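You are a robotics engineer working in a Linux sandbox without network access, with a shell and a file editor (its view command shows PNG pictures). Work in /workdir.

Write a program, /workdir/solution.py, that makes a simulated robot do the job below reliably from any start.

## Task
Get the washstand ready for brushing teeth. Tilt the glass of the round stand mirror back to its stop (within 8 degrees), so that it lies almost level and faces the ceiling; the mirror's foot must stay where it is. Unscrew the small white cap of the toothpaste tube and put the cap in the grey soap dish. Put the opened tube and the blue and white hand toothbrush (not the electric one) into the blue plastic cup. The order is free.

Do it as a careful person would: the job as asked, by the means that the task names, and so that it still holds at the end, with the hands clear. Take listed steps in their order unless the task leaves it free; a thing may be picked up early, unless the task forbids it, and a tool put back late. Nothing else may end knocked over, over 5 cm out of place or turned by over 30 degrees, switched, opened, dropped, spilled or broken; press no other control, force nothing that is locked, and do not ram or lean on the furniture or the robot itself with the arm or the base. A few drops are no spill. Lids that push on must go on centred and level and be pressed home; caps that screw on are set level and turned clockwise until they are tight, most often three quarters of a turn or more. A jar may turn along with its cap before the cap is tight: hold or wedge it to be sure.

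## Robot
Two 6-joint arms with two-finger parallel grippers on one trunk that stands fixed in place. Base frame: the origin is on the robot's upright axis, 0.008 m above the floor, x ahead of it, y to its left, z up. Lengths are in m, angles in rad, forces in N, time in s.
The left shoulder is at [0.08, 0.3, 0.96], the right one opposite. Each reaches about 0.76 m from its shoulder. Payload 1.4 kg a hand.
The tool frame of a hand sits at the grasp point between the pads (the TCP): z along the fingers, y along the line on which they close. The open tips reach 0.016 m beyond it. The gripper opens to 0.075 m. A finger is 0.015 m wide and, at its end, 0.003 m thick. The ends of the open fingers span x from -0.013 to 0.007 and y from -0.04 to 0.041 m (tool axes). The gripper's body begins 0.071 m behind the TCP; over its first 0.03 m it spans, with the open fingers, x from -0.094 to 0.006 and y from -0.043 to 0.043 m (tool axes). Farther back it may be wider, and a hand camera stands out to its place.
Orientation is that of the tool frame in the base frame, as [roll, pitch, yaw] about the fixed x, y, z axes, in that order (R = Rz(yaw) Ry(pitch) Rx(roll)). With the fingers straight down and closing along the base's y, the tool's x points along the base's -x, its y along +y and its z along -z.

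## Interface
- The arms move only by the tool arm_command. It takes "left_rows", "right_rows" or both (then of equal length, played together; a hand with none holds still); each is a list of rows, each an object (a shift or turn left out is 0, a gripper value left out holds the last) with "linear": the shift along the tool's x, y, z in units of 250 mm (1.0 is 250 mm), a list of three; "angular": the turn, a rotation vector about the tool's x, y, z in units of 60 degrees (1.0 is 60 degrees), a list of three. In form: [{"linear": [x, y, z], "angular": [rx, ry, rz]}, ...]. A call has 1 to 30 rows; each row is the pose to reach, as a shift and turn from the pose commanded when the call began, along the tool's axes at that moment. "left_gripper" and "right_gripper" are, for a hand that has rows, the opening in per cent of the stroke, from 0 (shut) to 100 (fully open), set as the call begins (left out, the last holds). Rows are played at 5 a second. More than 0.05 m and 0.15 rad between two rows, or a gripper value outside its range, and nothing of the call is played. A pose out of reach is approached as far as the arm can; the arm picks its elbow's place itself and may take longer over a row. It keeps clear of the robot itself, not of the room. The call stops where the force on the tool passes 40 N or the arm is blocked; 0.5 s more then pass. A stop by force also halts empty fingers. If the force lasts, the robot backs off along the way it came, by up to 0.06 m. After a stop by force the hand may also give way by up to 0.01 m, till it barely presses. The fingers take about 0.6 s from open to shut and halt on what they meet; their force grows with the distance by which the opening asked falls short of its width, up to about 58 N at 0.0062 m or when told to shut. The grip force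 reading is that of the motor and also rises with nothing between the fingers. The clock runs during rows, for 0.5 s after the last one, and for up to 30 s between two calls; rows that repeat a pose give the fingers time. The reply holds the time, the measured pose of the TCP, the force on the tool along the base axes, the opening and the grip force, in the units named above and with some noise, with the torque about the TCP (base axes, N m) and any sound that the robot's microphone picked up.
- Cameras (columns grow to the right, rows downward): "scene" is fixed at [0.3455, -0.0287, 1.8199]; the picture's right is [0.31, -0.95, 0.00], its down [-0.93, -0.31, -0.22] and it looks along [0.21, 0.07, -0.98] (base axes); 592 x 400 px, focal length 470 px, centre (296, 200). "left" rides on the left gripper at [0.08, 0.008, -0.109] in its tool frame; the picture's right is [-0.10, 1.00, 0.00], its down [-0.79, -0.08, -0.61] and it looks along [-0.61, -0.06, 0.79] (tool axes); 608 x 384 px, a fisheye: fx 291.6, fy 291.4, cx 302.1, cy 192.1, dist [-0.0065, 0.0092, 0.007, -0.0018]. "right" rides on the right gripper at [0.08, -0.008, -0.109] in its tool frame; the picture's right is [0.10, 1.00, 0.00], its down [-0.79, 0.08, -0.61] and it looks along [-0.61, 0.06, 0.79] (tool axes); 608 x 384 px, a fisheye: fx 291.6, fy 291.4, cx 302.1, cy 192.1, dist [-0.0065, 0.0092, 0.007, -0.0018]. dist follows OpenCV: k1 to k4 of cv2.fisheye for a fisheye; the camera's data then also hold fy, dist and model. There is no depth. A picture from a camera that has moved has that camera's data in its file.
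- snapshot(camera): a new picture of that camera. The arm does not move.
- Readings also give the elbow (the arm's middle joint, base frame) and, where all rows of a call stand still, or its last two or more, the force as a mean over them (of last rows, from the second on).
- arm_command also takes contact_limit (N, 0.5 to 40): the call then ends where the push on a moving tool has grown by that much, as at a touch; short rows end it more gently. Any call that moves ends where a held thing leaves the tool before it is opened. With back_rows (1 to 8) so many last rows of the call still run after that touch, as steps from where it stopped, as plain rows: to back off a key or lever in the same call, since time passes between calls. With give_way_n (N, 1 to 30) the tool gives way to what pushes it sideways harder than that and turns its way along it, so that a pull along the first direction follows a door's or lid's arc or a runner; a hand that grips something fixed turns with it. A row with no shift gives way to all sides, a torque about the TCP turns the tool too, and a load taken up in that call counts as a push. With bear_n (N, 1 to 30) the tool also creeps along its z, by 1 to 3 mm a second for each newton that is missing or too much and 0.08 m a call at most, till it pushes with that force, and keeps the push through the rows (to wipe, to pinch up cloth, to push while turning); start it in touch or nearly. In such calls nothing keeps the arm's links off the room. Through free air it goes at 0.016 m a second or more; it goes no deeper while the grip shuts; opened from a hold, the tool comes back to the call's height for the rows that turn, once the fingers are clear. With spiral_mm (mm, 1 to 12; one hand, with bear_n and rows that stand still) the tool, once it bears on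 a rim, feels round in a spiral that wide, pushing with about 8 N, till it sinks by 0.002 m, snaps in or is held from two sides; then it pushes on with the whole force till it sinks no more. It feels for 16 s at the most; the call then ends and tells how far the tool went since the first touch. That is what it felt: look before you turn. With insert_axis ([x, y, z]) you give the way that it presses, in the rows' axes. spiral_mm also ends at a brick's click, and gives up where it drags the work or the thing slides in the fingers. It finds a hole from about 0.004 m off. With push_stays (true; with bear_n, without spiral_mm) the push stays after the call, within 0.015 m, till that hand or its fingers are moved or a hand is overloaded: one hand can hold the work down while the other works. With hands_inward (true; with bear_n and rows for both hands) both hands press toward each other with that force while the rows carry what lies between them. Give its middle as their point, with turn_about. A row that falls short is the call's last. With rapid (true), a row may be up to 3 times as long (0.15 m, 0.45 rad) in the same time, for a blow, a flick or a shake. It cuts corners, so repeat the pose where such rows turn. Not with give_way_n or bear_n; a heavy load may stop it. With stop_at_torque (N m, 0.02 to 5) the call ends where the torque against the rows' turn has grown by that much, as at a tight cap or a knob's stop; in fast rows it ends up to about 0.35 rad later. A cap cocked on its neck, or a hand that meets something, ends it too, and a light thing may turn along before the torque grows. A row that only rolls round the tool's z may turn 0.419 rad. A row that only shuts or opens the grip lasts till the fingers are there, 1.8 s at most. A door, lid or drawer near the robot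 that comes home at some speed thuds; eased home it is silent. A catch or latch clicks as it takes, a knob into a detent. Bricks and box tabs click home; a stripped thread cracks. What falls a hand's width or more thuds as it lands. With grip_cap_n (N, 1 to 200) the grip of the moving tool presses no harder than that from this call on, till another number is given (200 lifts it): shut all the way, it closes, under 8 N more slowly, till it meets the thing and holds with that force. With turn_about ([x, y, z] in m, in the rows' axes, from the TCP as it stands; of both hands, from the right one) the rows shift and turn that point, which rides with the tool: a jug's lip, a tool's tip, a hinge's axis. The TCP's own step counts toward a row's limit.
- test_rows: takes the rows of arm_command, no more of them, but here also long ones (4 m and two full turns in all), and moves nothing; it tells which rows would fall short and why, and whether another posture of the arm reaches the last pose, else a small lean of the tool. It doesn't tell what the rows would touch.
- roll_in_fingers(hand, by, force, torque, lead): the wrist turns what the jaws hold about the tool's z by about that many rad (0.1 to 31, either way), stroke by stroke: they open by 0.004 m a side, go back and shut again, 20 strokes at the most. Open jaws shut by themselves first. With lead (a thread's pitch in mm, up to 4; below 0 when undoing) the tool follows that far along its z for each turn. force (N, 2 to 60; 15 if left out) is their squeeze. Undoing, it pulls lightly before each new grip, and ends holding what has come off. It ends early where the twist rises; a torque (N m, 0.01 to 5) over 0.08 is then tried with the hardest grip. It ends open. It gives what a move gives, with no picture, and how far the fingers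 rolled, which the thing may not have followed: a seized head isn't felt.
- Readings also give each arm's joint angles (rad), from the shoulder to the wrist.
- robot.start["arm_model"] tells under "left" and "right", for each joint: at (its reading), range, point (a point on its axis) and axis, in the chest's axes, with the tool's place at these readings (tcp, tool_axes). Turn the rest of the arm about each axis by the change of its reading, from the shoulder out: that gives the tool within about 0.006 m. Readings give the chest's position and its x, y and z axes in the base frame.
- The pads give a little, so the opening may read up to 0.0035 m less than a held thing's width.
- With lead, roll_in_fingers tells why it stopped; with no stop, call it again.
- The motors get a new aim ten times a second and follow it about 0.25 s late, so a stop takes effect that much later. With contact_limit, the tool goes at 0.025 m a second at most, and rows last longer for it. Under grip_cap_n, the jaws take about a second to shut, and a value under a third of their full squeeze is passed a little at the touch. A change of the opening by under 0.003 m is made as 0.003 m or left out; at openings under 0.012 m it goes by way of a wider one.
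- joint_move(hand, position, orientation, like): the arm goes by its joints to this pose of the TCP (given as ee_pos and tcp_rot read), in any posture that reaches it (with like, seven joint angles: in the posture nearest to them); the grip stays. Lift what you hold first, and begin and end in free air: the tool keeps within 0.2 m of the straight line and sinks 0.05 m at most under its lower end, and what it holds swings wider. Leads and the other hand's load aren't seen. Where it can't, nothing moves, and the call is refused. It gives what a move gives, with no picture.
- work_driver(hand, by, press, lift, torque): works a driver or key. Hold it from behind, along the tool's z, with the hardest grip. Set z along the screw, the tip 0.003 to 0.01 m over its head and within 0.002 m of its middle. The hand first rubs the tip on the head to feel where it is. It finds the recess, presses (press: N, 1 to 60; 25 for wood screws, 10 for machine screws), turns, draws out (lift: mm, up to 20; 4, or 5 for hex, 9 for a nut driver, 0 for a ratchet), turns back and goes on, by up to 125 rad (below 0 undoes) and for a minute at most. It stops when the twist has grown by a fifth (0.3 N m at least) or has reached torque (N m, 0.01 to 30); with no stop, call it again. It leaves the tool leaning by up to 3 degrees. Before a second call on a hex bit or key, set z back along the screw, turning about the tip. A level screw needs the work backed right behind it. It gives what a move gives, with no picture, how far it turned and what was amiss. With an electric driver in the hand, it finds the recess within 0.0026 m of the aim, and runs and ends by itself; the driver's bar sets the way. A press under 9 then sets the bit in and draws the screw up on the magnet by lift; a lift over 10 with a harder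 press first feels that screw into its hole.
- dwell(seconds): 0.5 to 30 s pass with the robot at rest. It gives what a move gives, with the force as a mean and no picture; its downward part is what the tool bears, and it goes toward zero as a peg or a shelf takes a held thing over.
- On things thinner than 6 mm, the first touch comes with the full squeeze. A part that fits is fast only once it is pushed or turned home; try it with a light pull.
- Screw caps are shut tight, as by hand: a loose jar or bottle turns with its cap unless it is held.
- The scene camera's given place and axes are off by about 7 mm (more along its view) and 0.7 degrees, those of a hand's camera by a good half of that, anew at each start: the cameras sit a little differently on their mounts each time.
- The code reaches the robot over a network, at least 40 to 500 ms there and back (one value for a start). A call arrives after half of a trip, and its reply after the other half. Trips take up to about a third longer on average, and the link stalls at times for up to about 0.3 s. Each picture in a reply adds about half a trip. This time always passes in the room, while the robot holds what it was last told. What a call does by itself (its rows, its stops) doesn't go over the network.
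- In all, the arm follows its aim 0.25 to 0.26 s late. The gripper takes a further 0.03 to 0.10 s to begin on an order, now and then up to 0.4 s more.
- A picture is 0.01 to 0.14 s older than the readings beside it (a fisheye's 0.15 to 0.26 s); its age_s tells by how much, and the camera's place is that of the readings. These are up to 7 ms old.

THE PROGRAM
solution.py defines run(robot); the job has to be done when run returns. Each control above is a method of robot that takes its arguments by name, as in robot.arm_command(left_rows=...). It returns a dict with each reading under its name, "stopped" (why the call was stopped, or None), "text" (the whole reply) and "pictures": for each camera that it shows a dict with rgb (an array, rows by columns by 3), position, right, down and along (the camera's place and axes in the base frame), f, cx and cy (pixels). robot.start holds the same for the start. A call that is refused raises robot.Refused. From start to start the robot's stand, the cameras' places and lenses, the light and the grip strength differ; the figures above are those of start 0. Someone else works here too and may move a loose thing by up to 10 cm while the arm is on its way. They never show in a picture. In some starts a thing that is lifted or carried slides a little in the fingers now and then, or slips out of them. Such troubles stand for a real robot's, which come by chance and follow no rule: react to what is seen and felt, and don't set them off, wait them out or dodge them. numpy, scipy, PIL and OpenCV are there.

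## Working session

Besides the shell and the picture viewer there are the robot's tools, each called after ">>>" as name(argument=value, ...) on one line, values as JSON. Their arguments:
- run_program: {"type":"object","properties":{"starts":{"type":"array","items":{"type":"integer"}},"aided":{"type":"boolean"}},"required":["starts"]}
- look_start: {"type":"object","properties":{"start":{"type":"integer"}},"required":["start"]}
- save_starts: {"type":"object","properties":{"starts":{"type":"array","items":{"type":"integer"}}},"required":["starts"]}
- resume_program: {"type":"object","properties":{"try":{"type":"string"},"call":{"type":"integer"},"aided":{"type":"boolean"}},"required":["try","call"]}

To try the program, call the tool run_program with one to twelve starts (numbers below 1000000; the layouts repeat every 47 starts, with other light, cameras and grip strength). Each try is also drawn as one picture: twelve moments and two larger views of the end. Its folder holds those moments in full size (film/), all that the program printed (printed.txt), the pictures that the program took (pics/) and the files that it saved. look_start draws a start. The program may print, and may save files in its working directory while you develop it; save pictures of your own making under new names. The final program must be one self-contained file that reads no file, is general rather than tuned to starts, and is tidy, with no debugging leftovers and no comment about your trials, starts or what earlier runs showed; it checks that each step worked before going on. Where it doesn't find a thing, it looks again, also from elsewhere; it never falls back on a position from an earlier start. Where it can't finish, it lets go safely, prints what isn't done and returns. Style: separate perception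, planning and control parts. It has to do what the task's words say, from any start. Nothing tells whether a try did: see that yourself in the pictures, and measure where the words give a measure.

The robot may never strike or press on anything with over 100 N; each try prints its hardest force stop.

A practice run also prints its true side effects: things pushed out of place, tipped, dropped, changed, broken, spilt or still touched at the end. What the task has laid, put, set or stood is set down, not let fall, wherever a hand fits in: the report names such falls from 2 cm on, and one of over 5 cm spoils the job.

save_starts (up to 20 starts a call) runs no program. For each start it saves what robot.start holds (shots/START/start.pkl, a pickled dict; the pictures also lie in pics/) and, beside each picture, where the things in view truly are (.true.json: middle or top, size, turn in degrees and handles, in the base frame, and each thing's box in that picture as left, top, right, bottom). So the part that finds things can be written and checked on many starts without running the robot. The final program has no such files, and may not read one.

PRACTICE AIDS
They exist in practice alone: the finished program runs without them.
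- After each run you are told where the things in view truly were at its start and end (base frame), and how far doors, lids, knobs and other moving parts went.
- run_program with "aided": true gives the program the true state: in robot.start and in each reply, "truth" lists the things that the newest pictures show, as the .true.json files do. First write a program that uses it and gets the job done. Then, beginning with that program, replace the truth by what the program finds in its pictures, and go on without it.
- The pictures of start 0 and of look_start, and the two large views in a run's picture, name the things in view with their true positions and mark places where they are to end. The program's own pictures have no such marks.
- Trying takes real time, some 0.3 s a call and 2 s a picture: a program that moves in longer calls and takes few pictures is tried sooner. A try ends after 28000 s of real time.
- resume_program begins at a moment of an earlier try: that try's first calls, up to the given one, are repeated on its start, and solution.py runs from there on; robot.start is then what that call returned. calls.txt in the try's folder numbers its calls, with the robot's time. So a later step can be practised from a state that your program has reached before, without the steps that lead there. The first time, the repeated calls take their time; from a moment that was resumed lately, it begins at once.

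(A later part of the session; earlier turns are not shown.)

>>> run_program(starts=[34,35,36,37,38,39], aided=true)

```text
start 34: the program ran to its end; ended at 1045 s after 469 calls; force stops 0; side effects: none; picture: runs/014_start34/film.png
truly, at the start (base frame, m): tilting mirror glass middle [0.622, 0.178, 0.891], turned to 0.0 degrees (shut 0.0, open 80.0); spare toothbrush middle [0.509, -0.147, 0.781], turned -92.0 degrees; plastic cup middle [0.642, -0.333, 0.823], turned 178.0 degrees; toothpaste tube middle [0.591, -0.087, 0.778], turned 165.0 degrees; toothpaste tube cap middle [0.571, -0.163, 0.783], turned 165.0 degrees; stand mirror middle [0.622, 0.178, 0.832], turned 178.0 degrees; soap dish middle [0.657, -0.193, 0.785], turned 178.0 degrees; friday lid middle [0.8, -0.309, 0.798], turned to -0.0 degrees (shut 0.0, open 115.0); saturday lid middle [0.799, -0.339, 0.798], turned to -0.0 degrees (shut 0.0, open 115.0); thursday lid middle [0.801, -0.279, 0.798], turned to -0.0 degrees (shut 0.0, open 115.0); right top drawer middle [0.664, -0.483, 0.625], slid to 0.0 (shut 0.0, open 0.38); sunday lid middle [0.798, -0.369, 0.798], turned to -0.0 degrees (shut 0.0, open 115.0); wednesday lid middle [0.802, -0.249, 0.798], turned to -0.0 degrees (shut 0.0, open 115.0); weekly pill box middle [0.804, -0.279, 0.785], turned 178.0 degrees; tuesday lid middle [0.804, -0.219, 0.798], turned to -0.0 degrees (shut 0.0, open 115.0); nail brush middle [0.766, -0.488, 0.79], turned -162.0 degrees
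truly, at the end (base frame, m): tilting mirror glass middle [0.623, 0.177, 0.891], turned to 80.0 degrees (shut 0.0, open 80.0); spare toothbrush middle [0.646, -0.354, 0.864], turned -37.0 degrees; plastic cup middle [0.64, -0.332, 0.823], turned 179.0 degrees; toothpaste tube middle [0.655, -0.332, 0.849], turned -90.0 degrees
truly, parts that move: tilting mirror glass turns from 0 (shut) to 80 (open) degrees: 0 at the start, 0 to 80 on the way, 80 at the end; friday lid turns from 0 (shut) to 115 (open) degrees: -0 at the start, -0 to -0 on the way, -0 at the end; saturday lid turns from 0 (shut) to 115 (open) degrees: -0 at the start, -0 to -0 on the way, -0 at the end; thursday lid turns from 0 (shut) to 115 (open) degrees: -0 at the start, -0 to -0 on the way, -0 at the end; right top drawer slides from 0 (shut) to 380 (open) mm: 0 at the start, 0 to 0 on the way, 0 at the end; sunday lid turns from 0 (shut) to 115 (open) degrees: -0 at the start, -0 to -0 on the way, -0 at the end; wednesday lid turns from 0 (shut) to 115 (open) degrees: -0 at the start, -0 to -0 on the way, -0 at the end; tuesday lid turns from 0 (shut) to 115 (open) degrees: -0 at the start, -0 to -0 on the way, -0 at the end
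4 setbacks; 469 t1045 The washstand is ready.

start 35: the program ran to its end; ended at 1786 s after 591 calls; force stops 0; side effects: none; picture: runs/014_start35/film.png
truly, at the start (base frame, m): tilting mirror glass middle [0.618, 0.274, 0.9], turned to 0.0 degrees (shut 0.0, open 80.0); spare toothbrush middle [0.525, -0.059, 0.791], turned -89.0 degrees; plastic cup middle [0.669, -0.235, 0.832], turned -179.0 degrees; toothpaste tube middle [0.603, 0.006, 0.788], turned 169.0 degrees; stand mirror middle [0.618, 0.274, 0.842], turned -179.0 degrees; toothpaste tube cap middle [0.588, -0.07, 0.793], turned 169.0 degrees; soap dish middle [0.676, -0.095, 0.794], turned -179.0 degrees; right top drawer middle [0.7, -0.384, 0.635], slid to 0.0 (shut 0.0, open 0.38); nail brush middle [0.802, -0.383, 0.799], turned -159.0 degrees; sunday lid middle [0.827, -0.262, 0.808], turned to -0.0 degrees (shut 0.0, open 115.0); saturday lid middle [0.826, -0.232, 0.808], turned to -0.0 degrees (shut 0.0, open 115.0); friday lid middle [0.825, -0.202, 0.808], turned to -0.0 degrees (shut 0.0, open 115.0)
truly, at the end (base frame, m): tilting mirror glass middle [0.618, 0.274, 0.9], turned to 80.0 degrees (shut 0.0, open 80.0); spare toothbrush middle [0.651, -0.022, 0.791], turned -16.0 degrees; plastic cup middle [0.669, -0.235, 0.832], turned -179.0 degrees; toothpaste tube middle [0.65, -0.25, 0.865], turned -52.0 degrees; stand mirror middle [0.618, 0.274, 0.842], turned -179.0 degrees
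truly, parts that move: tilting mirror glass turns from 0 (shut) to 80 (open) degrees: 0 at the start, 0 to 80 on the way, 80 at the end; right top drawer slides from 0 (shut) to 380 (open) mm: 0 at the start, 0 to 0 on the way, 0 at the end; sunday lid turns from 0 (shut) to 115 (open) degrees: -0 at the start, -0 to -0 on the way, -0 at the end; saturday lid turns from 0 (shut) to 115 (open) degrees: -0 at the start, -0 to -0 on the way, -0 at the end; friday lid turns from 0 (shut) to 115 (open) degrees: -0 at the start, -0 to -0 on the way, -0 at the end; monday lid turns from 0 (shut) to 115 (open) degrees: -0 at the start, -0 to -0 on the way, -0 at the end; tuesday lid turns from 0 (shut) to 115 (open) degrees: -0 at the start, -0 to -0 on the way, -0 at the end; thursday lid turns from 0 (shut) to 115 (open) degrees: -0 at the start, -0 to -0 on the way, -0 at the end
14 setbacks; 591 t1786 Not done: putting the brush in the cup

start 36: the program ran to its end; ended at 1406 s after 484 calls; force stops 0; side effects: none; picture: runs/014_start36/film.png
truly, at the start (base frame, m): tilting mirror glass middle [0.596, 0.273, 0.892], turned to 0.0 degrees (shut 0.0, open 80.0); spare toothbrush middle [0.535, -0.067, 0.782], turned -83.0 degrees; plastic cup middle [0.696, -0.229, 0.824], turned -173.0 degrees; toothpaste tube middle [0.607, 0.005, 0.779], turned 174.0 degrees; stand mirror middle [0.596, 0.273, 0.833], turned -173.0 degrees; toothpaste tube cap middle [0.599, -0.072, 0.784], turned 174.0 degrees; soap dish middle [0.689, -0.089, 0.786], turned -173.0 degrees; right top drawer middle [0.741, -0.374, 0.626], slid to 0.0 (shut 0.0, open 0.38)
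truly, at the end (base frame, m): tilting mirror glass middle [0.596, 0.272, 0.892], turned to 80.0 degrees (shut 0.0, open 80.0); spare toothbrush middle [0.737, -0.15, 0.782], turned 38.0 degrees; plastic cup middle [0.696, -0.229, 0.824], turned -173.0 degrees; toothpaste tube middle [0.719, -0.23, 0.856], turned -96.0 degrees; stand mirror middle [0.596, 0.272, 0.833], turned -172.0 degrees
truly, parts that move: tilting mirror glass turns from 0 (shut) to 80 (open) degrees: 0 at the start, 0 to 80 on the way, 80 at the end; right top drawer slides from 0 (shut) to 380 (open) mm: 0 at the start, 0 to 0 on the way, 0 at the end; monday lid turns from 0 (shut) to 115 (open) degrees: -0 at the start, -0 to -0 on the way, -0 at the end; tuesday lid turns from 0 (shut) to 115 (open) degrees: -0 at the start, -0 to -0 on the way, -0 at the end; sunday lid turns from 0 (shut) to 115 (open) degrees: -0 at the start, -0 to -0 on the way, -0 at the end; saturday lid turns from 0 (shut) to 115 (open) degrees: -0 at the start, -0 to -0 on the way, -0 at the end; friday lid turns from 0 (shut) to 115 (open) degrees: -0 at the start, -0 to -0 on the way, -0 at the end; thursday lid turns from 0 (shut) to 115 (open) degrees: -0 at the start, -0 to -0 on the way, -0 at the end
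14 setbacks; 484 t1406 Not done: putting the brush in the cup

start 37: the program ran to its end; ended at 1179 s after 413 calls; force stops 0; side effects: none; picture: runs/014_start37/film.png
truly, at the start (base frame, m): tilting mirror glass middle [0.61, 0.271, 0.891], turned to 0.0 degrees (shut 0.0, open 80.0); spare toothbrush middle [0.524, -0.063, 0.781], turned -88.0 degrees; plastic cup middle [0.671, -0.237, 0.823], turned -178.0 degrees; toothpaste tube middle [0.601, 0.004, 0.779], turned 170.0 degrees; stand mirror middle [0.61, 0.271, 0.832], turned -178.0 degrees; toothpaste tube cap middle [0.587, -0.073, 0.784], turned 170.0 degrees; soap dish middle [0.675, -0.096, 0.785], turned -178.0 degrees; right top drawer middle [0.705, -0.385, 0.625], slid to 0.0 (shut 0.0, open 0.38); nail brush middle [0.807, -0.381, 0.79], turned -158.0 degrees; sunday lid middle [0.829, -0.26, 0.799], turned to -0.0 degrees (shut 0.0, open 115.0); saturday lid middle [0.828, -0.23, 0.799], turned to -0.0 degrees (shut 0.0, open 115.0); friday lid middle [0.826, -0.2, 0.799], turned to -0.0 degrees (shut 0.0, open 115.0)
truly, at the end (base frame, m): tilting mirror glass middle [0.61, 0.271, 0.891], turned to 80.0 degrees (shut 0.0, open 80.0); spare toothbrush middle [0.696, -0.135, 0.805], turned -62.0 degrees; plastic cup middle [0.671, -0.237, 0.823], turned -178.0 degrees; toothpaste tube middle [0.66, -0.246, 0.85], turned -48.0 degrees; stand mirror middle [0.61, 0.271, 0.832], turned -178.0 degrees
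truly, parts that move: tilting mirror glass turns from 0 (shut) to 80 (open) degrees: 0 at the start, 0 to 80 on the way, 80 at the end; right top drawer slides from 0 (shut) to 380 (open) mm: 0 at the start, 0 to 0 on the way, 0 at the end; sunday lid turns from 0 (shut) to 115 (open) degrees: -0 at the start, -0 to -0 on the way, -0 at the end; saturday lid turns from 0 (shut) to 115 (open) degrees: -0 at the start, -0 to -0 on the way, -0 at the end; friday lid turns from 0 (shut) to 115 (open) degrees: -0 at the start, -0 to -0 on the way, -0 at the end; monday lid turns from 0 (shut) to 115 (open) degrees: -0 at the start, -0 to -0 on the way, -0 at the end; tuesday lid turns from 0 (shut) to 115 (open) degrees: -0 at the start, -0 to -0 on the way, -0 at the end; thursday lid turns from 0 (shut) to 115 (open) degrees: -0 at the start, -0 to -0 on the way, -0 at the end
16 setbacks; 413 t1178 Not done: putting the brush in the cup

start 38: the program ran to its end; ended at 764 s after 296 calls; force stops 0; side effects: none; picture: runs/014_start38/film.png
truly, at the start (base frame, m): tilting mirror glass middle [0.627, 0.219, 0.901], turned to 0.0 degrees (shut 0.0, open 80.0); spare toothbrush middle [0.527, -0.112, 0.792], turned -90.0 degrees; plastic cup middle [0.667, -0.291, 0.833], turned -180.0 degrees; toothpaste tube middle [0.607, -0.048, 0.789], turned 168.0 degrees; stand mirror middle [0.627, 0.219, 0.843], turned -180.0 degrees; toothpaste tube cap middle [0.59, -0.125, 0.794], turned 168.0 degrees; soap dish middle [0.677, -0.151, 0.795], turned -180.0 degrees; right top drawer middle [0.696, -0.441, 0.635], slid to 0.0 (shut 0.0, open 0.38); nail brush middle [0.798, -0.441, 0.8], turned -160.0 degrees; saturday lid middle [0.824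, -0.291, 0.809], turned to -0.0 degrees (shut 0.0, open 115.0); sunday lid middle [0.824, -0.321, 0.809], turned to -0.0 degrees (shut 0.0, open 115.0); friday lid middle [0.824, -0.261, 0.809], turned to -0.0 degrees (shut 0.0, open 115.0); thursday lid middle [0.824, -0.231, 0.809], turned to -0.0 degrees (shut 0.0, open 115.0); wednesday lid middle [0.824, -0.201, 0.809], turned to -0.0 degrees (shut 0.0, open 115.0); weekly pill box middle [0.827, -0.231, 0.795], turned -180.0 degrees
truly, at the end (base frame, m): tilting mirror glass middle [0.627, 0.218, 0.901], turned to 80.0 degrees (shut 0.0, open 80.0); spare toothbrush middle [0.592, -0.035, 0.791], turned -20.0 degrees; plastic cup middle [0.667, -0.291, 0.833], turned -180.0 degrees; toothpaste tube middle [0.646, -0.302, 0.866], turned -64.0 degrees; toothpaste tube cap middle [0.634, -0.147, 0.798], turned 127.0 degrees; soap dish middle [0.677, -0.151, 0.795], turned -180.0 degrees; stand mirror middle [0.627, 0.218, 0.843], turned -180.0 degrees; sponge middle [0.807, -0.011, 0.8]; tuesday lid middle [0.824, -0.171, 0.809], turned to -0.0 degrees (shut 0.0, open 115.0); monday lid middle [0.824, -0.141, 0.809], turned to -0.0 degrees (shut 0.0, open 115.0); wednesday lid middle [0.824, -0.201, 0.809], turned to -0.0 degrees (shut 0.0, open 115.0); thursday lid middle [0.824, -0.231, 0.809], turned to -0.0 degrees (shut 0.0, open 115.0); friday lid middle [0.824, -0.261, 0.809], turned to -0.0 degrees (shut 0.0, open 115.0); weekly pill box middle [0.827, -0.231, 0.795], turned -180.0 degrees; saturday lid middle [0.824, -0.291, 0.809], turned to -0.0 degrees (shut 0.0, open 115.0); sunday lid middle [0.824, -0.321, 0.809], turned to -0.0 degrees (shut 0.0, open 115.0)
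truly, parts that move: tilting mirror glass turns from 0 (shut) to 80 (open) degrees: 0 at the start, 0 to 80 on the way, 80 at the end; right top drawer slides from 0 (shut) to 380 (open) mm: 0 at the start, 0 to 0 on the way, 0 at the end; saturday lid turns from 0 (shut) to 115 (open) degrees: -0 at the start, -0 to -0 on the way, -0 at the end; sunday lid turns from 0 (shut) to 115 (open) degrees: -0 at the start, -0 to -0 on the way, -0 at the end; friday lid turns from 0 (shut) to 115 (open) degrees: -0 at the start, -0 to -0 on the way, -0 at the end; thursday lid turns from 0 (shut) to 115 (open) degrees: -0 at the start, -0 to -0 on the way, -0 at the end; wednesday lid turns from 0 (shut) to 115 (open) degrees: -0 at the start, -0 to -0 on the way, -0 at the end; tuesday lid turns from 0 (shut) to 115 (open) degrees: -0 at the start, -0 to -0 on the way, -0 at the end
3 setbacks; ^^^^^^^^^^^^^^^^^^^^^^^^^^^^^^^^^^^^^^^^^^^^^^^^^^^^
  File "solution.py", line 365, in sample
    flat = np.ascontiguousarray(pixels.reshape(-1, pixels.shape[-2], 2))
                                ~~~~~~~~~~~~~~^^^^^^^^^^^^^^^^^^^^^^^^^
ValueError: cannot reshape array of size 0 into shape (0,2)

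start 39: the program ran to its end; ended at 1791 s after 689 calls; force stops 0; side effects: none; picture: runs/014_start39/film.png
truly, at the start (base frame, m): tilting mirror glass middle [0.579, 0.303, 0.898], turned to 0.0 degrees (shut 0.0, open 80.0); spare toothbrush middle [0.507, -0.034, 0.788], turned -85.0 degrees; plastic cup middle [0.662, -0.202, 0.83], turned -175.0 degrees; toothpaste tube middle [0.581, 0.036, 0.785], turned 172.0 degrees; stand mirror middle [0.579, 0.303, 0.839], turned -175.0 degrees; toothpaste tube cap middle [0.571, -0.042, 0.79], turned 172.0 degrees; soap dish middle [0.66, -0.061, 0.792], turned -175.0 degrees; right top drawer middle [0.703, -0.348, 0.632], slid to 0.0 (shut 0.0, open 0.38); nail brush middle [0.804, -0.34, 0.797], turned -155.0 degrees; sponge middle [0.778, 0.089, 0.796]; sunday lid middle [0.821, -0.218, 0.805], turned to -0.0 degrees (shut 0.0, open 115.0); saturday lid middle [0.819, -0.188, 0.805], turned to -0.0 degrees (shut 0.0, open 115.0)
truly, at the end (base frame, m): tilting mirror glass middle [0.579, 0.303, 0.898], turned to 80.0 degrees (shut 0.0, open 80.0); spare toothbrush middle [0.57, -0.158, 0.787], turned -71.0 degrees; plastic cup middle [0.662, -0.201, 0.83], turned -175.0 degrees; toothpaste tube middle [0.639, -0.21, 0.862], turned -70.0 degrees; stand mirror middle [0.579, 0.303, 0.839], turned -174.0 degrees
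truly, parts that move: tilting mirror glass turns from 0 (shut) to 80 (open) degrees: 0 at the start, 0 to 80 on the way, 80 at the end; right top drawer slides from 0 (shut) to 380 (open) mm: 0 at the start, 0 to 0 on the way, 0 at the end; sunday lid turns from 0 (shut) to 115 (open) degrees: -0 at the start, -0 to -0 on the way, -0 at the end; saturday lid turns from 0 (shut) to 115 (open) degrees: -0 at the start, -0 to -0 on the way, -0 at the end; monday lid turns from 0 (shut) to 115 (open) degrees: -0 at the start, -0 to -0 on the way, -0 at the end; tuesday lid turns from 0 (shut) to 115 (open) degrees: -0 at the start, -0 to -0 on the way, -0 at the end; wednesday lid turns from 0 (shut) to 115 (open) degrees: -0 at the start, -0 to -0 on the way, -0 at the end; thursday lid turns from 0 (shut) to 115 (open) degrees: -0 at the start, -0 to -0 on the way, -0 at the end
14 setbacks; 689 t1791 Not done: putting the brush in the cup
```

```bash
cd /workdir && ls && wc -l src/*.py && grep -E "Setback|DROP| NO |TEXT" runs/014_start*/out.txt | cut -c1-220
```

```text
build.sh
dev
pics
runs
shots
solution.py
src
start0
   184 src/10_geometry.py
   169 src/15_things.py
   347 src/20_calibration.py
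   440 src/30_finding.py
   357 src/50_planning.py
   172 src/60_control.py
   467 src/70_job.py
  2136 total
runs/014_start34/out.txt:150 t302   cap_in_dish cap NO 0.53/0.53 [ 0.651 -0.179  0.787] err [13. 13. -2.] off [-1.  1.  0.]
runs/014_start34/out.txt:229 t469 DROP left [ 0.5822 -0.1132  0.8338]
runs/014_start34/out.txt:233 t478 Setback: dropped
runs/014_start34/out.txt:295 t624 DROP right [ 0.5727 -0.2967  0.9674]
runs/014_start34/out.txt:299 t632 Setback: dropped
runs/014_start34/out.txt:338 t749 DROP right [0.6079 0.032  0.8344]
runs/014_start34/out.txt:342 t756 Setback: dropped
runs/014_start34/out.txt:390 t876 Setback: the brush had to be laid anew
runs/014_start35/out.txt:246 t622 DROP right [ 0.607  -0.0141  0.8874]
runs/014_start35/out.txt:250 t632 Setback: dropped
runs/014_start35/out.txt:275 t712   on_counter brush NO 0.25/0.30 [ 0.596 -0.004  0.789] err [-55.  18.  -2.] off [-1. -1. -2.]
runs/014_start35/out.txt:275 t712   in_cup brush NO 0.31/0.31 [ 0.654 -0.212  0.875] err [   3. -190.   84.] off [ 0. -0. -0.]
runs/014_start35/out.txt:275 t712 Setback: the brush was not seen at its place
runs/014_start35/out.txt:299 t798   on_counter brush NO 0.26/0.36 [ 0.653 -0.022  0.788] err [ 2.  0. -3.] off [-0. -1. -2.]
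runs/014_start35/out.txt:299 t798   in_cup brush NO 0.33/0.33 [ 0.674 -0.261  0.876] err [  23. -239.   85.] off [-1. -1. -0.]
runs/014_start35/out.txt:299 t798 Setback: the brush was not seen at its place
runs/014_start35/out.txt:324 t886   on_counter brush NO 0.24/0.37 [ 0.654 -0.023  0.789] err [ 3. -1. -2.] off [-0.  1. -2.]
runs/014_start35/out.txt:324 t886   in_cup brush NO 0.29/0.29 [ 0.651 -0.212  0.876] err [   0. -190.   85.] off [-0. -0.  0.]
runs/014_start35/out.txt:324 t886 Setback: the brush was not seen at its place
runs/014_start35/out.txt:348 t973   on_counter brush NO 0.24/0.36 [ 0.654 -0.023  0.789] err [ 3. -1. -2.] off [-0.  0. -2.]
runs/014_start35/out.txt:348 t973   in_cup brush NO 0.33/0.33 [ 0.657 -0.212  0.876] err [   6. -190.   85.] off [-0. -0. -0.]
runs/014_start35/out.txt:348 t973 Setback: the brush was not seen at its place
runs/014_start35/out.txt:372 t1060   on_counter brush NO 0.20/0.35 [ 0.664 -0.031  0.793] err [13. -9.  2.] off [-0. -0. -0.]
runs/014_start35/out.txt:372 t1060   in_cup brush NO 0.30/0.30 [ 0.639 -0.225  0.875] err [ -12. -203.   84.] off [-0. -0. -0.]
runs/014_start35/out.txt:372 t1060 Setback: the brush was not seen at its place
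runs/014_start35/out.txt:396 t1146   on_counter brush NO 0.26/0.37 [ 0.653 -0.023  0.789] err [ 2. -1. -2.] off [-0.  0. -2.]
runs/014_start35/out.txt:396 t1146   in_cup brush NO 0.29/0.29 [ 0.656 -0.212  0.876] err [   5. -190.   85.] off [ 0.  0. -0.]
runs/014_start35/out.txt:396 t1146 Setback: the brush was not seen at its place
runs/014_start35/out.txt:423 t1238   on_counter brush NO 0.23/0.34 [ 0.671 -0.027  0.79 ] err [20. -5. -1.] off [-0.  0. -2.]
runs/014_start35/out.txt:423 t1238   in_cup brush NO 0.31/0.31 [ 0.67  -0.206  0.876] err [  19. -184.   85.] off [ 0. -0.  0.]
runs/014_start35/out.txt:423 t1238 Setback: the brush was not seen at its place
runs/014_start35/out.txt:450 t1324   on_counter brush NO 0.24/0.35 [ 0.669 -0.026  0.791] err [18. -4.  0.] off [-0. -0. -1.]
runs/014_start35/out.txt:450 t1324   in_cup brush NO 0.31/0.31 [ 0.669 -0.206  0.876] err [  18. -184.   85.] off [ 0. -0. -0.]
runs/014_start35/out.txt:450 t1324 Setback: the brush was not seen at its place
runs/014_start35/out.txt:474 t1406   on_counter brush NO 0.27/0.36 [ 0.652 -0.022  0.789] err [ 1. -0. -2.] off [-0.  0. -2.]
runs/014_start35/out.txt:474 t1406   in_cup brush NO 0.33/0.33 [ 0.654 -0.209  0.876] err [   3. -187.   85.] off [ 0.  0. -0.]
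runs/014_start35/out.txt:474 t1406 Setback: the brush was not seen at its place
runs/014_start35/out.txt:503 t1493   on_counter brush NO 0.26/0.35 [ 0.656 -0.022  0.788] err [ 5. -0. -3.] off [-0. -0. -2.]
runs/014_start35/out.txt:503 t1493   in_cup brush NO 0.33/0.33 [ 0.651 -0.21   0.876] err [   0. -188.   85.] off [ 0. -0.  0.]
runs/014_start35/out.txt:503 t1493 Setback: the brush was not seen at its place
runs/014_start35/out.txt:529 t1579   on_counter brush NO 0.20/0.36 [ 0.663 -0.031  0.794] err [12. -9.  3.] off [-0. -0. -0.]
runs/014_start35/out.txt:529 t1579   in_cup brush NO 0.31/0.31 [ 0.651 -0.209  0.875] err [   0. -187.   84.] off [ 0. -0. -0.]
runs/014_start35/out.txt:529 t1579 Setback: the brush was not seen at its place
runs/014_start35/out.txt:557 t1668   on_counter brush NO 0.27/0.37 [ 0.652 -0.022  0.789] err [ 1. -0. -2.] off [-0.  0. -2.]
runs/014_start35/out.txt:557 t1668   in_cup brush NO 0.32/0.32 [ 0.653 -0.211  0.875] err [   2. -189.   84.] off [-0.  0.  0.]
runs/014_start35/out.txt:557 t1668 Setback: the brush was not seen at its place
runs/014_start35/out.txt:587 t1761   on_counter brush NO 0.24/0.36 [ 0.653 -0.022  0.789] err [ 2.  0. -2.] off [-0. -0. -2.]
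runs/014_start35/out.txt:587 t1761   in_cup brush NO 0.31/0.31 [ 0.656 -0.213  0.876] err [   5. -191.   85.] off [ 0.  0. -0.]
runs/014_start35/out.txt:587 t1761 Setback: the brush was not seen at its place
runs/014_start36/out.txt:251 t584 DROP right [ 0.6089 -0.077   0.9168]
runs/014_start36/out.txt:255 t593 Setback: dropped
runs/014_start36/out.txt:313 t761 DROP right [ 0.6049 -0.1305  0.8619]
runs/014_start36/out.txt:317 t770 Setback: dropped
runs/014_start36/out.txt:349 t867   TEXT arm_command stopped in row 5 (right hand): the held thing left the tool; the commanded pose is now the measured one
runs/014_start36/out.txt:350 t868 Setback: a move ended early: stopped in row 5 (right hand): the held thing left the tool; the commanded pose is now the measured one
runs/014_start36/out.txt:395 t1006 DROP right [ 0.6439 -0.2064  1.0192]
runs/014_start36/out.txt:396 t1008   TEXT arm_command heard: thud
runs/014_start36/out.txt:399 t1015 Setback: dropped
runs/014_start36/out.txt:411 t1065 Setback: no hand can get at the brush
runs/014_start36/out.txt:419 t1104 Setback: no hand can get at the brush
runs/014_start36/out.txt:427 t1145 Setback: no hand can get at the brush
runs/014_start36/out.txt:435 t1185 Setback: no hand can get at the brush
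runs/014_start36/out.txt:443 t1222 Setback: no hand can get at the brush
runs/014_start36/out.txt:451 t1258 Setback: no hand can get at the brush
runs/014_start36/out.txt:459 t1294 Setback: no hand can get at the brush
runs/014_start36/out.txt:467 t1330 Setback: no hand can get at the brush
runs/014_start36/out.txt:475 t1366 Setback: no hand can get at the brush
runs/014_start36/out.txt:483 t1400 Setback: no hand can get at the brush
runs/014_start37/out.txt:144 t311 Setback: the dish has moved
runs/014_start37/out.txt:153 t326 Setback: the dish has moved
runs/014_start37/out.txt:175 t365   cap_in_dish cap NO 0.40/0.40 [ 0.67  -0.111  0.79 ] err [ 16. -13.   1.] off [ 2. -1.  1.]
runs/014_start37/out.txt:249 t539 DROP left [ 0.5508 -0.0485  0.8246]
runs/014_start37/out.txt:253 t548 Setback: dropped
runs/014_start37/out.txt:308 t694 DROP right [ 0.619  -0.058   0.9049]
runs/014_start37/out.txt:312 t702 Setback: dropped
runs/014_start37/out.txt:324 t750 Setback: no hand can get at the brush
runs/014_start37/out.txt:332 t788 Setback: no hand can get at the brush
runs/014_start37/out.txt:340 t827 Setback: no hand can get at the brush
runs/014_start37/out.txt:348 t865 Setback: no hand can get at the brush
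runs/014_start37/out.txt:356 t904 Setback: no hand can get at the brush
runs/014_start37/out.txt:364 t943 Setback: no hand can get at the brush
runs/014_start37/out.txt:372 t982 Setback: no hand can get at the brush
runs/014_start37/out.txt:380 t1020 Setback: no hand can get at the brush
runs/014_start37/out.txt:388 t1059 Setback: no hand can get at the brush
runs/014_start37/out.txt:396 t1097 Setback: no hand can get at the brush
runs/014_start37/out.txt:404 t1136 Setback: no hand can get at the brush
runs/014_start37/out.txt:412 t1172 Setback: no hand can get at the brush
runs/014_start38/out.txt:220 t522 DROP left [ 0.5816 -0.0502  0.8468]
runs/014_start38/out.txt:224 t532 Setback: dropped
runs/014_start38/out.txt:250 t605   on_counter brush NO 0.23/0.42 [ 0.605 -0.171  0.808] err [  13. -136.   17.] off [-0.  0. -2.]
runs/014_start38/out.txt:250 t605   in_cup brush NO 0.19/0.19 [ 0.683 -0.268  0.877] err [  91. -233.   86.] off [ 0.  0. -0.]
runs/014_start38/out.txt:250 t605 Setback: the brush was not seen at its place
runs/014_start38/out.txt:279 t693   on_counter brush NO 0.27/0.39 [ 0.603 -0.053  0.796] err [ 11. -18.   5.] off [ 0.  0. -0.]
runs/014_start38/out.txt:279 t693   in_cup brush NO 0.17/0.17 [ 0.683 -0.269  0.877] err [  91. -234.   86.] off [ 0. -0. -0.]
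runs/014_start38/out.txt:279 t693 Setback: the brush was not seen at its place
runs/014_start39/out.txt:241 t552 DROP right [ 0.6065 -0.0195  0.9067]
runs/014_start39/out.txt:245 t560 Setback: dropped
runs/014_start39/out.txt:303 t726 DROP right [ 0.5958 -0.1045  0.9726]
runs/014_start39/out.txt:307 t735 Setback: dropped
runs/014_start39/out.txt:368 t904 DROP right [ 0.6087 -0.1289  1.0001]
runs/014_start39/out.txt:369 t905   TEXT arm_command heard: thud
runs/014_start39/out.txt:372 t912 Setback: dropped
runs/014_start39/out.txt:424 t1054 Setback: the brush had to be laid anew
runs/014_start39/out.txt:450 t1116   on_counter brush NO 0.30/0.49 [ 0.568 -0.158  0.785] err [-2. -0. -2.] off [1. 0. 0.]
runs/014_start39/out.txt:450 t1116 Setback: the brush was not seen at its place
runs/014_start39/out.txt:467 t1180   on_counter brush NO 0.41/0.48 [ 0.568 -0.158  0.785] err [-2. -0. -2.] off [ 0.  0. -2.]
runs/014_start39/out.txt:467 t1180 Setback: the brush was not seen at its place
runs/014_start39/out.txt:497 t1256   on_counter brush NO 0.29/0.48 [ 0.568 -0.158  0.785] err [-2. -0. -2.] off [ 0. -0.  1.]
runs/014_start39/out.txt:497 t1256 Setback: the brush was not seen at its place
runs/014_start39/out.txt:514 t1317   on_counter brush NO 0.42/0.48 [ 0.567 -0.158  0.785] err [-3. -0. -2.] off [ 0.  0. -2.]
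runs/014_start39/out.txt:514 t1317 Setback: the brush was not seen at its place
runs/014_start39/out.txt:543 t1392   on_counter brush NO 0.33/0.40 [ 0.558 -0.088  0.785] err [-12.  70.  -2.] off [ 1. -0.  2.]
runs/014_start39/out.txt:543 t1392 Setback: the brush was not seen at its place
runs/014_start39/out.txt:576 t1471   on_counter brush NO 0.28/0.47 [ 0.569 -0.158  0.785] err [-1. -0. -2.] off [ 0. -0.  1.]
runs/014_start39/out.txt:576 t1471 Setback: the brush was not seen at its place
runs/014_start39/out.txt:593 t1534   on_counter brush NO 0.41/0.48 [ 0.567 -0.158  0.785] err [-3. -0. -2.] off [ 0.  0. -2.]
runs/014_start39/out.txt:593 t1534 Setback: the brush was not seen at its place
runs/014_start39/out.txt:621 t1608   on_counter brush NO 0.29/0.47 [ 0.569 -0.158  0.785] err [-1.  0. -2.] off [1. 0. 1.]
runs/014_start39/out.txt:621 t1608 Setback: the brush was not seen at its place
runs/014_start39/out.txt:654 t1690   on_counter brush NO 0.29/0.48 [ 0.569 -0.158  0.785] err [-1. -0. -2.] off [ 1. -0.  1.]
runs/014_start39/out.txt:654 t1690 Setback: the brush was not seen at its place
runs/014_start39/out.txt:685 t1770   on_counter brush NO 0.29/0.48 [ 0.568 -0.158  0.785] err [-2.  0. -2.] off [-0. -0.  1.]
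runs/014_start39/out.txt:685 t1770 Setback: the brush was not seen at its place
```

```bash
cd /workdir && cat src/70_job.py
```

```text
# ======================================================================================
# The job: its steps, each of which checks its effect and can be taken up again
# ======================================================================================

# How a thing is held: the fingers' opening before, their force, and the widths that they may then have.
Grasp = collections.namedtuple("Grasp", "opening force widths")
GRASPS = {"tube": Grasp(0.045, 20, (0.012, 0.028)), "flat tube": Grasp(0.04, 25, (0.004, 0.016)),
          "brush": Grasp(0.035, 20, (0.004, 0.02)), "cap": Grasp(0.036, 20, (0.013, 0.023)),
          "tight cap": Grasp(0.038, 200, (0.013, 0.021))}
EMPTY_WIDTH = 0.003
# Ranges of where along a thing the right hand takes it, and of how the left hand takes the brush by its handle.
HELD_AT = {"tube": (0.12, 0.125), "brush": (0.115, 0.125), "cap": (CAP_LENGTH / 2, CAP_LENGTH / 2)}
BY_THE_HANDLE = [(0.04, 0.05), (0.3, 0.9), (-1, 1)]
TOUCH = 0.003
TWIST, MOST_STROKES, TEST_PULL = 2.2, 12, 0.012
Goal = collections.namedtuple("Goal", "what step done needs_open_tube")
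ATTEMPTS = 9


def displacement(name, one, other):
    """How far any part of a thing that can be carried is apart in two poses."""
    points = SHAPES[name][:, :3]
    return np.linalg.norm(apply(one, points) - apply(other, points), axis=1).max()


class Job:
    def __init__(self, robot):
        self.driver = Driver(robot)
        self.calibration, self.arms = self.driver.calibration, self.driver.arms
        self.washstand = self.finder = self.planner = None
        self.doubted = set()

    # ---------------------------------------------------------------------------- moving

    def go(self, hand, goal):
        if np.abs(self.arms[hand].goal - goal).max() > 0.002:
            self.driver.follow({hand: self.planner.route(hand, goal)}, Driver.CARRY if self.arms[hand].load else Driver.FAST)
        self.check_loads()

    def swing_both(self, goals):
        self.driver.follow({hand: joint_path(hand, self.arms[hand].goal, goals[hand]) for hand in HANDS}, Driver.FAST)

    def enter(self, hand, way_out, goal):
        """Goes straight into a tight spot, correcting its course shortly before and at the goal."""
        self.arms[hand].way_out = way_out
        self.driver.straight(hand, way_out)
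        for pose, tolerance in ((shift(0.012 * unit(place(way_out) - place(goal))) @ goal, 0.0015), (goal, 0.0015)):
            self.driver.straight(hand, pose)
            self.driver.settle(hand, tolerance)

    def leave(self, hand):
        arm = self.arms[hand]
        if arm.way_out is not None:
            way_out, arm.way_out = arm.way_out, None
            self.driver.straight(hand, way_out)

    def make_room(self, hand, spot):
        self.go(hand, self.planner.aside(hand, spot) if self.arms[hand].load else REST[hand])

    def grip(self, hand, kind):
        low, high = GRASPS[kind].widths
        if not low < self.driver.grip(hand, GRASPS[kind].force) < high:
            raise StepFailed(f"the {hand} hand did not get hold of the {kind}")

    def release(self, hand):
        arm = self.arms[hand]
        if arm.load:
            self.doubted.add(arm.load)
            self.washstand.poses[arm.load], arm.load = arm.tool @ arm.hold, None
        self.driver.open(hand, arm.width + RELEASE)

    def check_loads(self):
        lost = [arm for arm in self.arms.values() if arm.load and arm.width < EMPTY_WIDTH]
        names = [arm.load for arm in lost]
        for arm in lost:
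            self.washstand.fallen[arm.load], arm.load = apply(arm.tool @ arm.hold, MIDDLES[arm.load])[0], None
        if lost:
            raise StepFailed(f"slipped out of the fingers: {', '.join(names)}")

    def withdraw(self):
        """Gets both hands out of tight spots, and the empty ones out of the way."""
        for arm in sorted(self.arms.values(), key=lambda arm: arm.load is not None):
            with contextlib.suppress(StepFailed):
                if arm.load is None and arm.width < 0.025:
                    self.release(arm.hand)
                self.leave(arm.hand)
        for hand in HANDS + HANDS:
            with contextlib.suppress(StepFailed):
                if self.arms[hand].load is None:
                    self.go(hand, REST[hand])

    # --------------------------------------------------------------------------- looking

    def look(self, hand):
        """Pictures from all cameras, that of this hand first."""
        views = [self.driver.look(camera) for camera in (hand, OTHER[hand], "scene")]
        self.check_loads()
        return views

    def watch(self, hand, points, other_tools=(), shunned=None):
        """Points the hand's camera at the points, if the hand is free and can get there."""
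        if self.arms[hand].load is None:
            try:
                goal = self.planner.lookout(hand, np.atleast_2d(points), other_tools, shunned)
            except StepFailed:
                goal = REST[hand]
            self.go(hand, goal)

    def survey(self):
        """Looks over the counter from many sides, to calibrate the robot and to find the things."""
        self.driver.follow({hand: straight_path(self.arms[hand].goal, RAISED[hand]) for hand in HANDS}, Driver.CARRY)
        self.swing_both(REST)
        scene, views = self.driver.look("scene"), []
        for poses in zip(*(SURVEY[hand] for hand in HANDS)):
            self.swing_both(dict(zip(HANDS, poses)))
            views += [self.driver.look(hand) for hand in HANDS]
        self.swing_both(REST)
        unused = [view for view in views if not self.calibration.add_view(scene, view)]
        for view in unused:
            self.calibration.add_view(scene, view)
        for hand in HANDS:
            if self.calibration.view_count(hand) < 4:
                raise StepFailed(f"the {hand} arm could not be calibrated")
            self.calibration.add_fingertips([view for view in views if view.camera == hand])
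        for view in [scene] + views:
            self.calibration.locate(view)
        self.washstand = map_counter(scene, self.calibration.counter)
        self.finder, self.planner = Finder(self.washstand, self.arms, scene), Planner(self.calibration, self.arms, self.washstand)
        for name in PATCHES:
            self.finder.on_counter(name, [scene] + views)

    def sight(self, name, views):
        """Updates a resting thing's pose from the pictures; tells whether it was seen."""
        washstand, finder = self.washstand, self.finder
        if name == "cap":
            finder.on_counter("dish", views)
            return finder.cap_in_dish(views) or (None if washstand.dish_holds(name) else finder.cap_on_counter(views))
        fit = None if washstand.cup_holds(name) else finder.on_counter(name, views)
        if fit is None and (washstand.cup_holds(name) or name in washstand.fallen):
            return finder.on_counter("cup", views) and finder.in_cup(name, views)
        return fit

    def search(self, name):
        """Looks for a thing where it was last and then all over the counter."""
        washstand = self.washstand
        last = washstand.middle(name) if name in washstand.poses else washstand.fallen.get(name)
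        spots = ([] if last is None else [last[:2], last[:2]]) + [(0.6, y) for y in (0, -0.25, 0.25)]
        for count, spot in enumerate(spots):
            for hand, arm in self.arms.items():
                self.watch(hand, np.r_[spot, washstand.counter + 0.03], shunned=place(arm.tool @ self.calibration.mount(hand)))
            if self.sight(name, self.look("right")):
                return
            if count > 0 and washstand.poses.pop(name, None) is not None and name in SHAPES:
                washstand.fallen[name] = last
        raise StepFailed(f"the {name} was not found")

    def know(self, *names):
        for name in names:
            if name not in self.washstand.poses or name in self.doubted:
                self.search(name)
                self.doubted.discard(name)
                self.withdraw()

    def confirm(self, name, views):
        """Gives the small motion from a thing's known pose to where the first view has it; fails if it has gone."""
        before, middle = self.washstand.poses[name], self.washstand.middle(name)
        fit = self.sight(name, views)
        if not fit:
            self.doubted.add(name)
            raise StepFailed(f"the {name} was not seen at its place")
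        change = apply(fit.as_seen, MIDDLES[name])[0] - middle
        yaw = difference(fit.pose, before)[5] if name in ("tube", "brush", "mirror") else 0.0
        if np.linalg.norm(change) > 0.015 or abs(yaw) > 10 * DEG:
            raise StepFailed(f"the {name} has moved")
        return nudge(np.r_[change, 0, 0, yaw], middle)

    def track(self, holder, views):
        """Updates the hand's hold from the pictures; gives how far its load has slid."""
        arm = self.arms[holder]
        before = arm.hold
        if not self.finder.in_hand(holder, views):
            raise StepFailed(f"the {arm.load} was not seen in the {holder} hand")
        return displacement(arm.load, before, arm.hold)

    # -------------------------------------------------------------------------- handling

    def pick_up(self, hand, name, tool):
        arm = self.arms[hand]
        self.watch(OTHER[hand], apply(self.washstand.poses[name], np.outer([0.4, 0.8, 1.2], MIDDLES[name])), [tool, lifted(tool)])
        self.driver.open(hand, GRASPS[name].opening)
        self.go(hand, lifted(tool))
        tool = self.confirm(name, self.look(hand)) @ tool
        self.doubted.add(name)
        self.enter(hand, lifted(tool), tool)
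        if name != "cap":
            self.confirm(name, self.look(hand))
        self.driver.straight(hand, lifted(tool, -TOUCH), Driver.CREEP)
        self.grip(hand, name)
        arm.load, arm.hold = name, centred(inverse(arm.tool) @ self.washstand.poses.pop(name))
        self.washstand.fallen.pop(name, None)
        self.leave(hand)
        if name != "cap":
            self.finder.in_hand(hand, self.look(hand))

    def lay_down(self, hand):
        tool = self.planner.lay_on_counter(hand)
        self.go(hand, lifted(tool))
        self.enter(hand, lifted(tool), tool)
        self.release(hand)
        self.withdraw()

    @contextlib.contextmanager
    def or_lay_down(self, hand):
        """If no plan is found for a load as it is held, lays it down, so that it can be taken anew."""
        try:
            yield
        except StepFailed:
            self.lay_down(hand)
            raise

    def pick_up_somehow(self, name, ways):
        """Picks a thing up in the first of the ways, each a hand and its grips, that can be planned; gives that hand."""
        for hand, grips in ways:
            if self.arms[hand].load is None:
                try:
                    tool = self.planner.pick(hand, name, grips, GRASPS[name].opening)
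                except StepFailed:
                    continue
                self.pick_up(hand, name, tool)
                return hand
        return None

    def fetch(self, name, ways):
        """Picks a thing up in one of the ways. If it lies badly for all of them, lays it anew for the next attempt."""
        self.know(name)
        if self.pick_up_somehow(name, ways):
            return
        for hand in HANDS:
            self.free_hand(hand)
        middle = MIDDLES[name][0]
        other_ways = [(hand, [(low * middle, high * middle), (-0.44, 1.05), (-1, 1)])
                      for low, high in ((1.0, 1.3), (0.3, 1.7)) for hand in HANDS]
        hand = self.pick_up_somehow(name, other_ways)
        if hand is None:
            self.doubted.add(name)
            raise StepFailed(f"no hand can get at the {name}")
        self.go(OTHER[hand], REST[OTHER[hand]])
        self.lay_down(hand)
        raise StepFailed(f"the {name} had to be laid anew")

    def meet(self, holder, kind, grip, ranges, twist=0.0):
        """Brings the other hand's open fingers round the holder's load; gives their grip on it."""
        taker, arm = OTHER[holder], self.arms[holder]
        self.go(taker, REST[taker])
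        with self.or_lay_down(holder):
            holding, taking = self.planner.meeting(holder, grip, ranges, GRASPS[kind].opening, twist)
        self.go(holder, holding)
        self.driver.settle(holder, 0.002)
        self.driver.open(taker, GRASPS[kind].opening)
        self.go(taker, backed_off(arm.tool @ arm.hold @ taking))
        if self.track(holder, self.look(taker)) > 0.012:
            raise StepFailed(f"the {arm.load} has slid in the {holder} hand")
        goal = arm.tool @ arm.hold @ taking
        self.enter(taker, backed_off(goal), goal)
        return taking

    def hand_over(self, giver, kind, grip, ranges):
        giving, taking = self.arms[giver], self.arms[OTHER[giver]]
        self.meet(giver, kind, grip, ranges)
        self.grip(taking.hand, kind)
        taking.load, taking.hold, taking.way_out = giving.load, centred(inverse(taking.tool) @ giving.tool @ giving.hold), None
        giving.load, giving.way_out = None, backed_off(giving.goal)
        self.release(giver)
        self.leave(giver)
        self.finder.in_hand(taking.hand, self.look(taking.hand))

    def free_hand(self, hand, but=None):
        if self.arms[hand].load not in (None, but):
            self.lay_down(hand)

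    # ----------------------------------------------------------------------------- steps

    def tilt_mirror(self):
        washstand, arm = self.washstand, self.arms["left"]
        self.know("mirror")
        stroke = self.planner.mirror_stroke(0.002)
        self.driver.open("left", 0.02)
        self.go("left", stroke[0])
        stroke = self.confirm("mirror", self.look("left")) @ stroke
        self.driver.straight("left", stroke[0])
        try:
            self.driver.follow({"left": stroke}, Driver.CREEP)
            self.driver.settle("left", 0.003)
        finally:
            arm.way_out = shift([-0.03, 0, 0.05]) @ arm.goal
        self.leave("left")
        self.watch("left", apply(washstand.poses["mirror"], MIRROR_PIVOT * EZ))
        if not self.finder.mirror_tilt(self.look("left")):
            raise StepFailed("the mirror's glass was not seen")
        self.go("left", REST["left"])

    def unscrew_cap(self):
        left, right = self.arms["left"], self.arms["right"]
        if left.load != "tube":
            if right.load != "tube":
                self.fetch("tube", [("right", [HELD_AT["tube"], (0.35, 0.9), (1, 1)])])
            self.hand_over("right", "flat tube", flat_grip, [(0.06, 0.07), (-0.2, 0.5), (-1, 1), (-1, 1)])
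        grip = self.meet("left", "tight cap", cap_grip, [(-np.pi, np.pi)], TWIST)
        turns = turn(EX, np.linspace(0, TWIST, 200))
        for _ in range(MOST_STROKES):
            self.track("left", self.look("right"))
            stroke = left.tool @ left.hold @ turns @ grip
            self.driver.straight("right", stroke[0])
            self.driver.settle("right", 0.0015)
            self.grip("right", "tight cap")
            self.driver.follow({"right": stroke}, Driver.FAST)
            right.way_out = backed_off(stroke[-1], 0.03)
            if self.cap_comes_off():
                self.washstand.capped, right.load, right.hold = False, "cap", CAP_HOLD
                self.leave("right")
                return
            self.driver.straight("right", stroke[-1])
            self.driver.open("right", GRASPS["tight cap"].opening)
            self.driver.follow({"right": stroke[::-1]}, Driver.FAST)
            right.way_out = backed_off(stroke[0])

    def cap_comes_off(self):
        """Pulls lightly at the cap: the soft arms part only if it is free."""
        left, right = self.arms["left"], self.arms["right"]
        before = inverse(left.tool @ left.hold) @ right.tool
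        self.driver.straight("right", backed_off(right.goal, TEST_PULL), Driver.CREEP)
        travel = place(inverse(left.tool @ left.hold) @ right.tool)[0] - place(before)[0]
        self.check_loads()
        return travel > 0.6 * TEST_PULL

    def put_cap_in_dish(self):
        self.free_hand("right", but="cap")
        if self.arms["right"].load is None:
            self.know("dish", "cap")
            if self.cap_is_in_dish():
                return
            self.make_room("left", self.washstand.middle("cap"))
            self.fetch("cap", [("right", [HELD_AT["cap"], (0, 0.9), (1, 1)])])
        self.know("dish")
        self.make_room("left", self.washstand.middle("dish"))
        tool = self.planner.lay_in_dish("right")
        self.go("right", lifted(tool))
        tool = self.confirm("dish", self.look("right")) @ tool
        self.enter("right", lifted(tool), tool)
        self.release("right")
        self.leave("right")
        self.know("cap")

    def take_upright(self, name):
        """Gets a long thing into the right hand so that its lower end can be stood in the cup.

        The thin neck of the brush is gripped much better in the air than on the counter.
        """
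        left, right = self.arms["left"], self.arms["right"]
        tilts = self.planner.cup_tilts("right", HELD_AT[name][0])
        if name not in (left.load, right.load):
            directly = ("right", [HELD_AT[name], tilts, (-1, -1)])
            self.fetch(name, [("left", BY_THE_HANDLE), directly] if name == "brush" else [directly])
        if left.load == name:
            self.hand_over("left", name, upright_grip, [HELD_AT[name], tilts, (-0.5, 3.5)])
        self.go("left", REST["left"])

    def put_in_cup(self, name):
        right = self.arms["right"]
        for hand in HANDS:
            self.free_hand(hand, but=name)
        self.know("cup")
        if all(arm.load is None for arm in self.arms.values()):
            self.know(name)
            if self.is_in_cup(name):
                return
        self.take_upright(name)
        with self.or_lay_down("right"):
            loads = self.planner.stand_in_cup("right")
        cup = shift(place(self.washstand.poses["cup"]))
        tools = cup @ loads @ inverse(right.hold)
        self.watch("left", apply(cup, np.outer([0.03, 0.1, 0.2], EZ)), [*tools, backed_off(tools[-1])])
        for stage in range(2):
            self.go("right", tools[stage])
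            cup, views = shift(place(self.washstand.poses["cup"])), self.look("left")
            cup = self.confirm("cup", views) @ cup
            if self.track("right", views) > 0.012:
                raise StepFailed(f"the {name} has slid in the right hand")
            tools = cup @ loads @ inverse(right.hold)
        _, above, within = tools
        self.enter("right", above, within)
        self.confirm("cup", self.look("left"))
        right.way_out = backed_off(within)
        self.release("right")
        self.leave("right")
        self.go("right", REST["right"])
        self.review()

    def review(self):
        """Looks whether all that has been put away is where it was put."""
        views = self.look("left")
        for name in [name for name in SHAPES if self.washstand.cup_holds(name)] + ["cap"] * self.cap_is_in_dish():
            self.doubted.add(name)
            if self.sight(name, views):
                self.doubted.discard(name)

    # ------------------------------------------------------------------------- the whole

    def mirror_is_tilted(self):
        return self.washstand.mirror_tilt > MIRROR_STOP - 5 * DEG

    def cap_is_in_dish(self):
        return "cap" not in self.doubted and self.washstand.dish_holds("cap")

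    def is_in_cup(self, name):
        return name not in self.doubted and self.washstand.cup_holds(name)

    def recover(self):
        """After a setback: lets things come to rest, withdraws and finds out how the loads are held now."""
        with contextlib.suppress(StepFailed):
            self.driver.wait(2.0)
            self.check_loads()
        self.withdraw()
        for hand, arm in self.arms.items():
            with contextlib.suppress(StepFailed):
                if arm.load in PATCHES and not self.finder.in_hand(hand, self.look(hand)):
                    self.watch(OTHER[hand], apply(arm.tool @ arm.hold, MIDDLES[arm.load]))
                    if not self.finder.in_hand(hand, self.look(hand)):
                        self.withdraw()
                        self.free_hand(hand)

    def attempt(self, step, done):
        for _ in range(ATTEMPTS):
            if done():
                break
            try:
                step()
            except StepFailed as failure:
                print(f"Setback: {failure}")
                if self.planner:
                    self.recover()
        return done()

    def do(self):
        """Does the job and gives what is not done. What a later step has put in doubt is taken up again."""
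        if not self.attempt(self.survey, lambda: self.planner is not None):
            return ["anything: the washstand could not be surveyed"]
        goals = [
            Goal("tilting the mirror's glass back", self.tilt_mirror, self.mirror_is_tilted, False),
            Goal("unscrewing the cap", self.unscrew_cap, lambda: not self.washstand.capped, False),
            Goal("putting the cap in the soap dish", self.put_cap_in_dish, self.cap_is_in_dish, True),
            Goal("putting the tube in the cup", lambda: self.put_in_cup("tube"), lambda: self.is_in_cup("tube"), True),
            Goal("putting the brush in the cup", lambda: self.put_in_cup("brush"), lambda: self.is_in_cup("brush"), False),
        ]
        reached = [goal for goal in goals if not (goal.needs_open_tube and self.washstand.capped)
                   and self.attempt(goal.step, goal.done)]
        for goal in reached:
            self.attempt(goal.step, goal.done)
        for hand, arm in self.arms.items():
            self.attempt(lambda: self.lay_down(hand), lambda: arm.load is None)
        self.withdraw()
        return [goal.what for goal in goals if not goal.done()]


def run(robot):
    undone = Job(robot).do()
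    print("Not done: " + "; ".join(undone) if undone else "The washstand is ready.")
```

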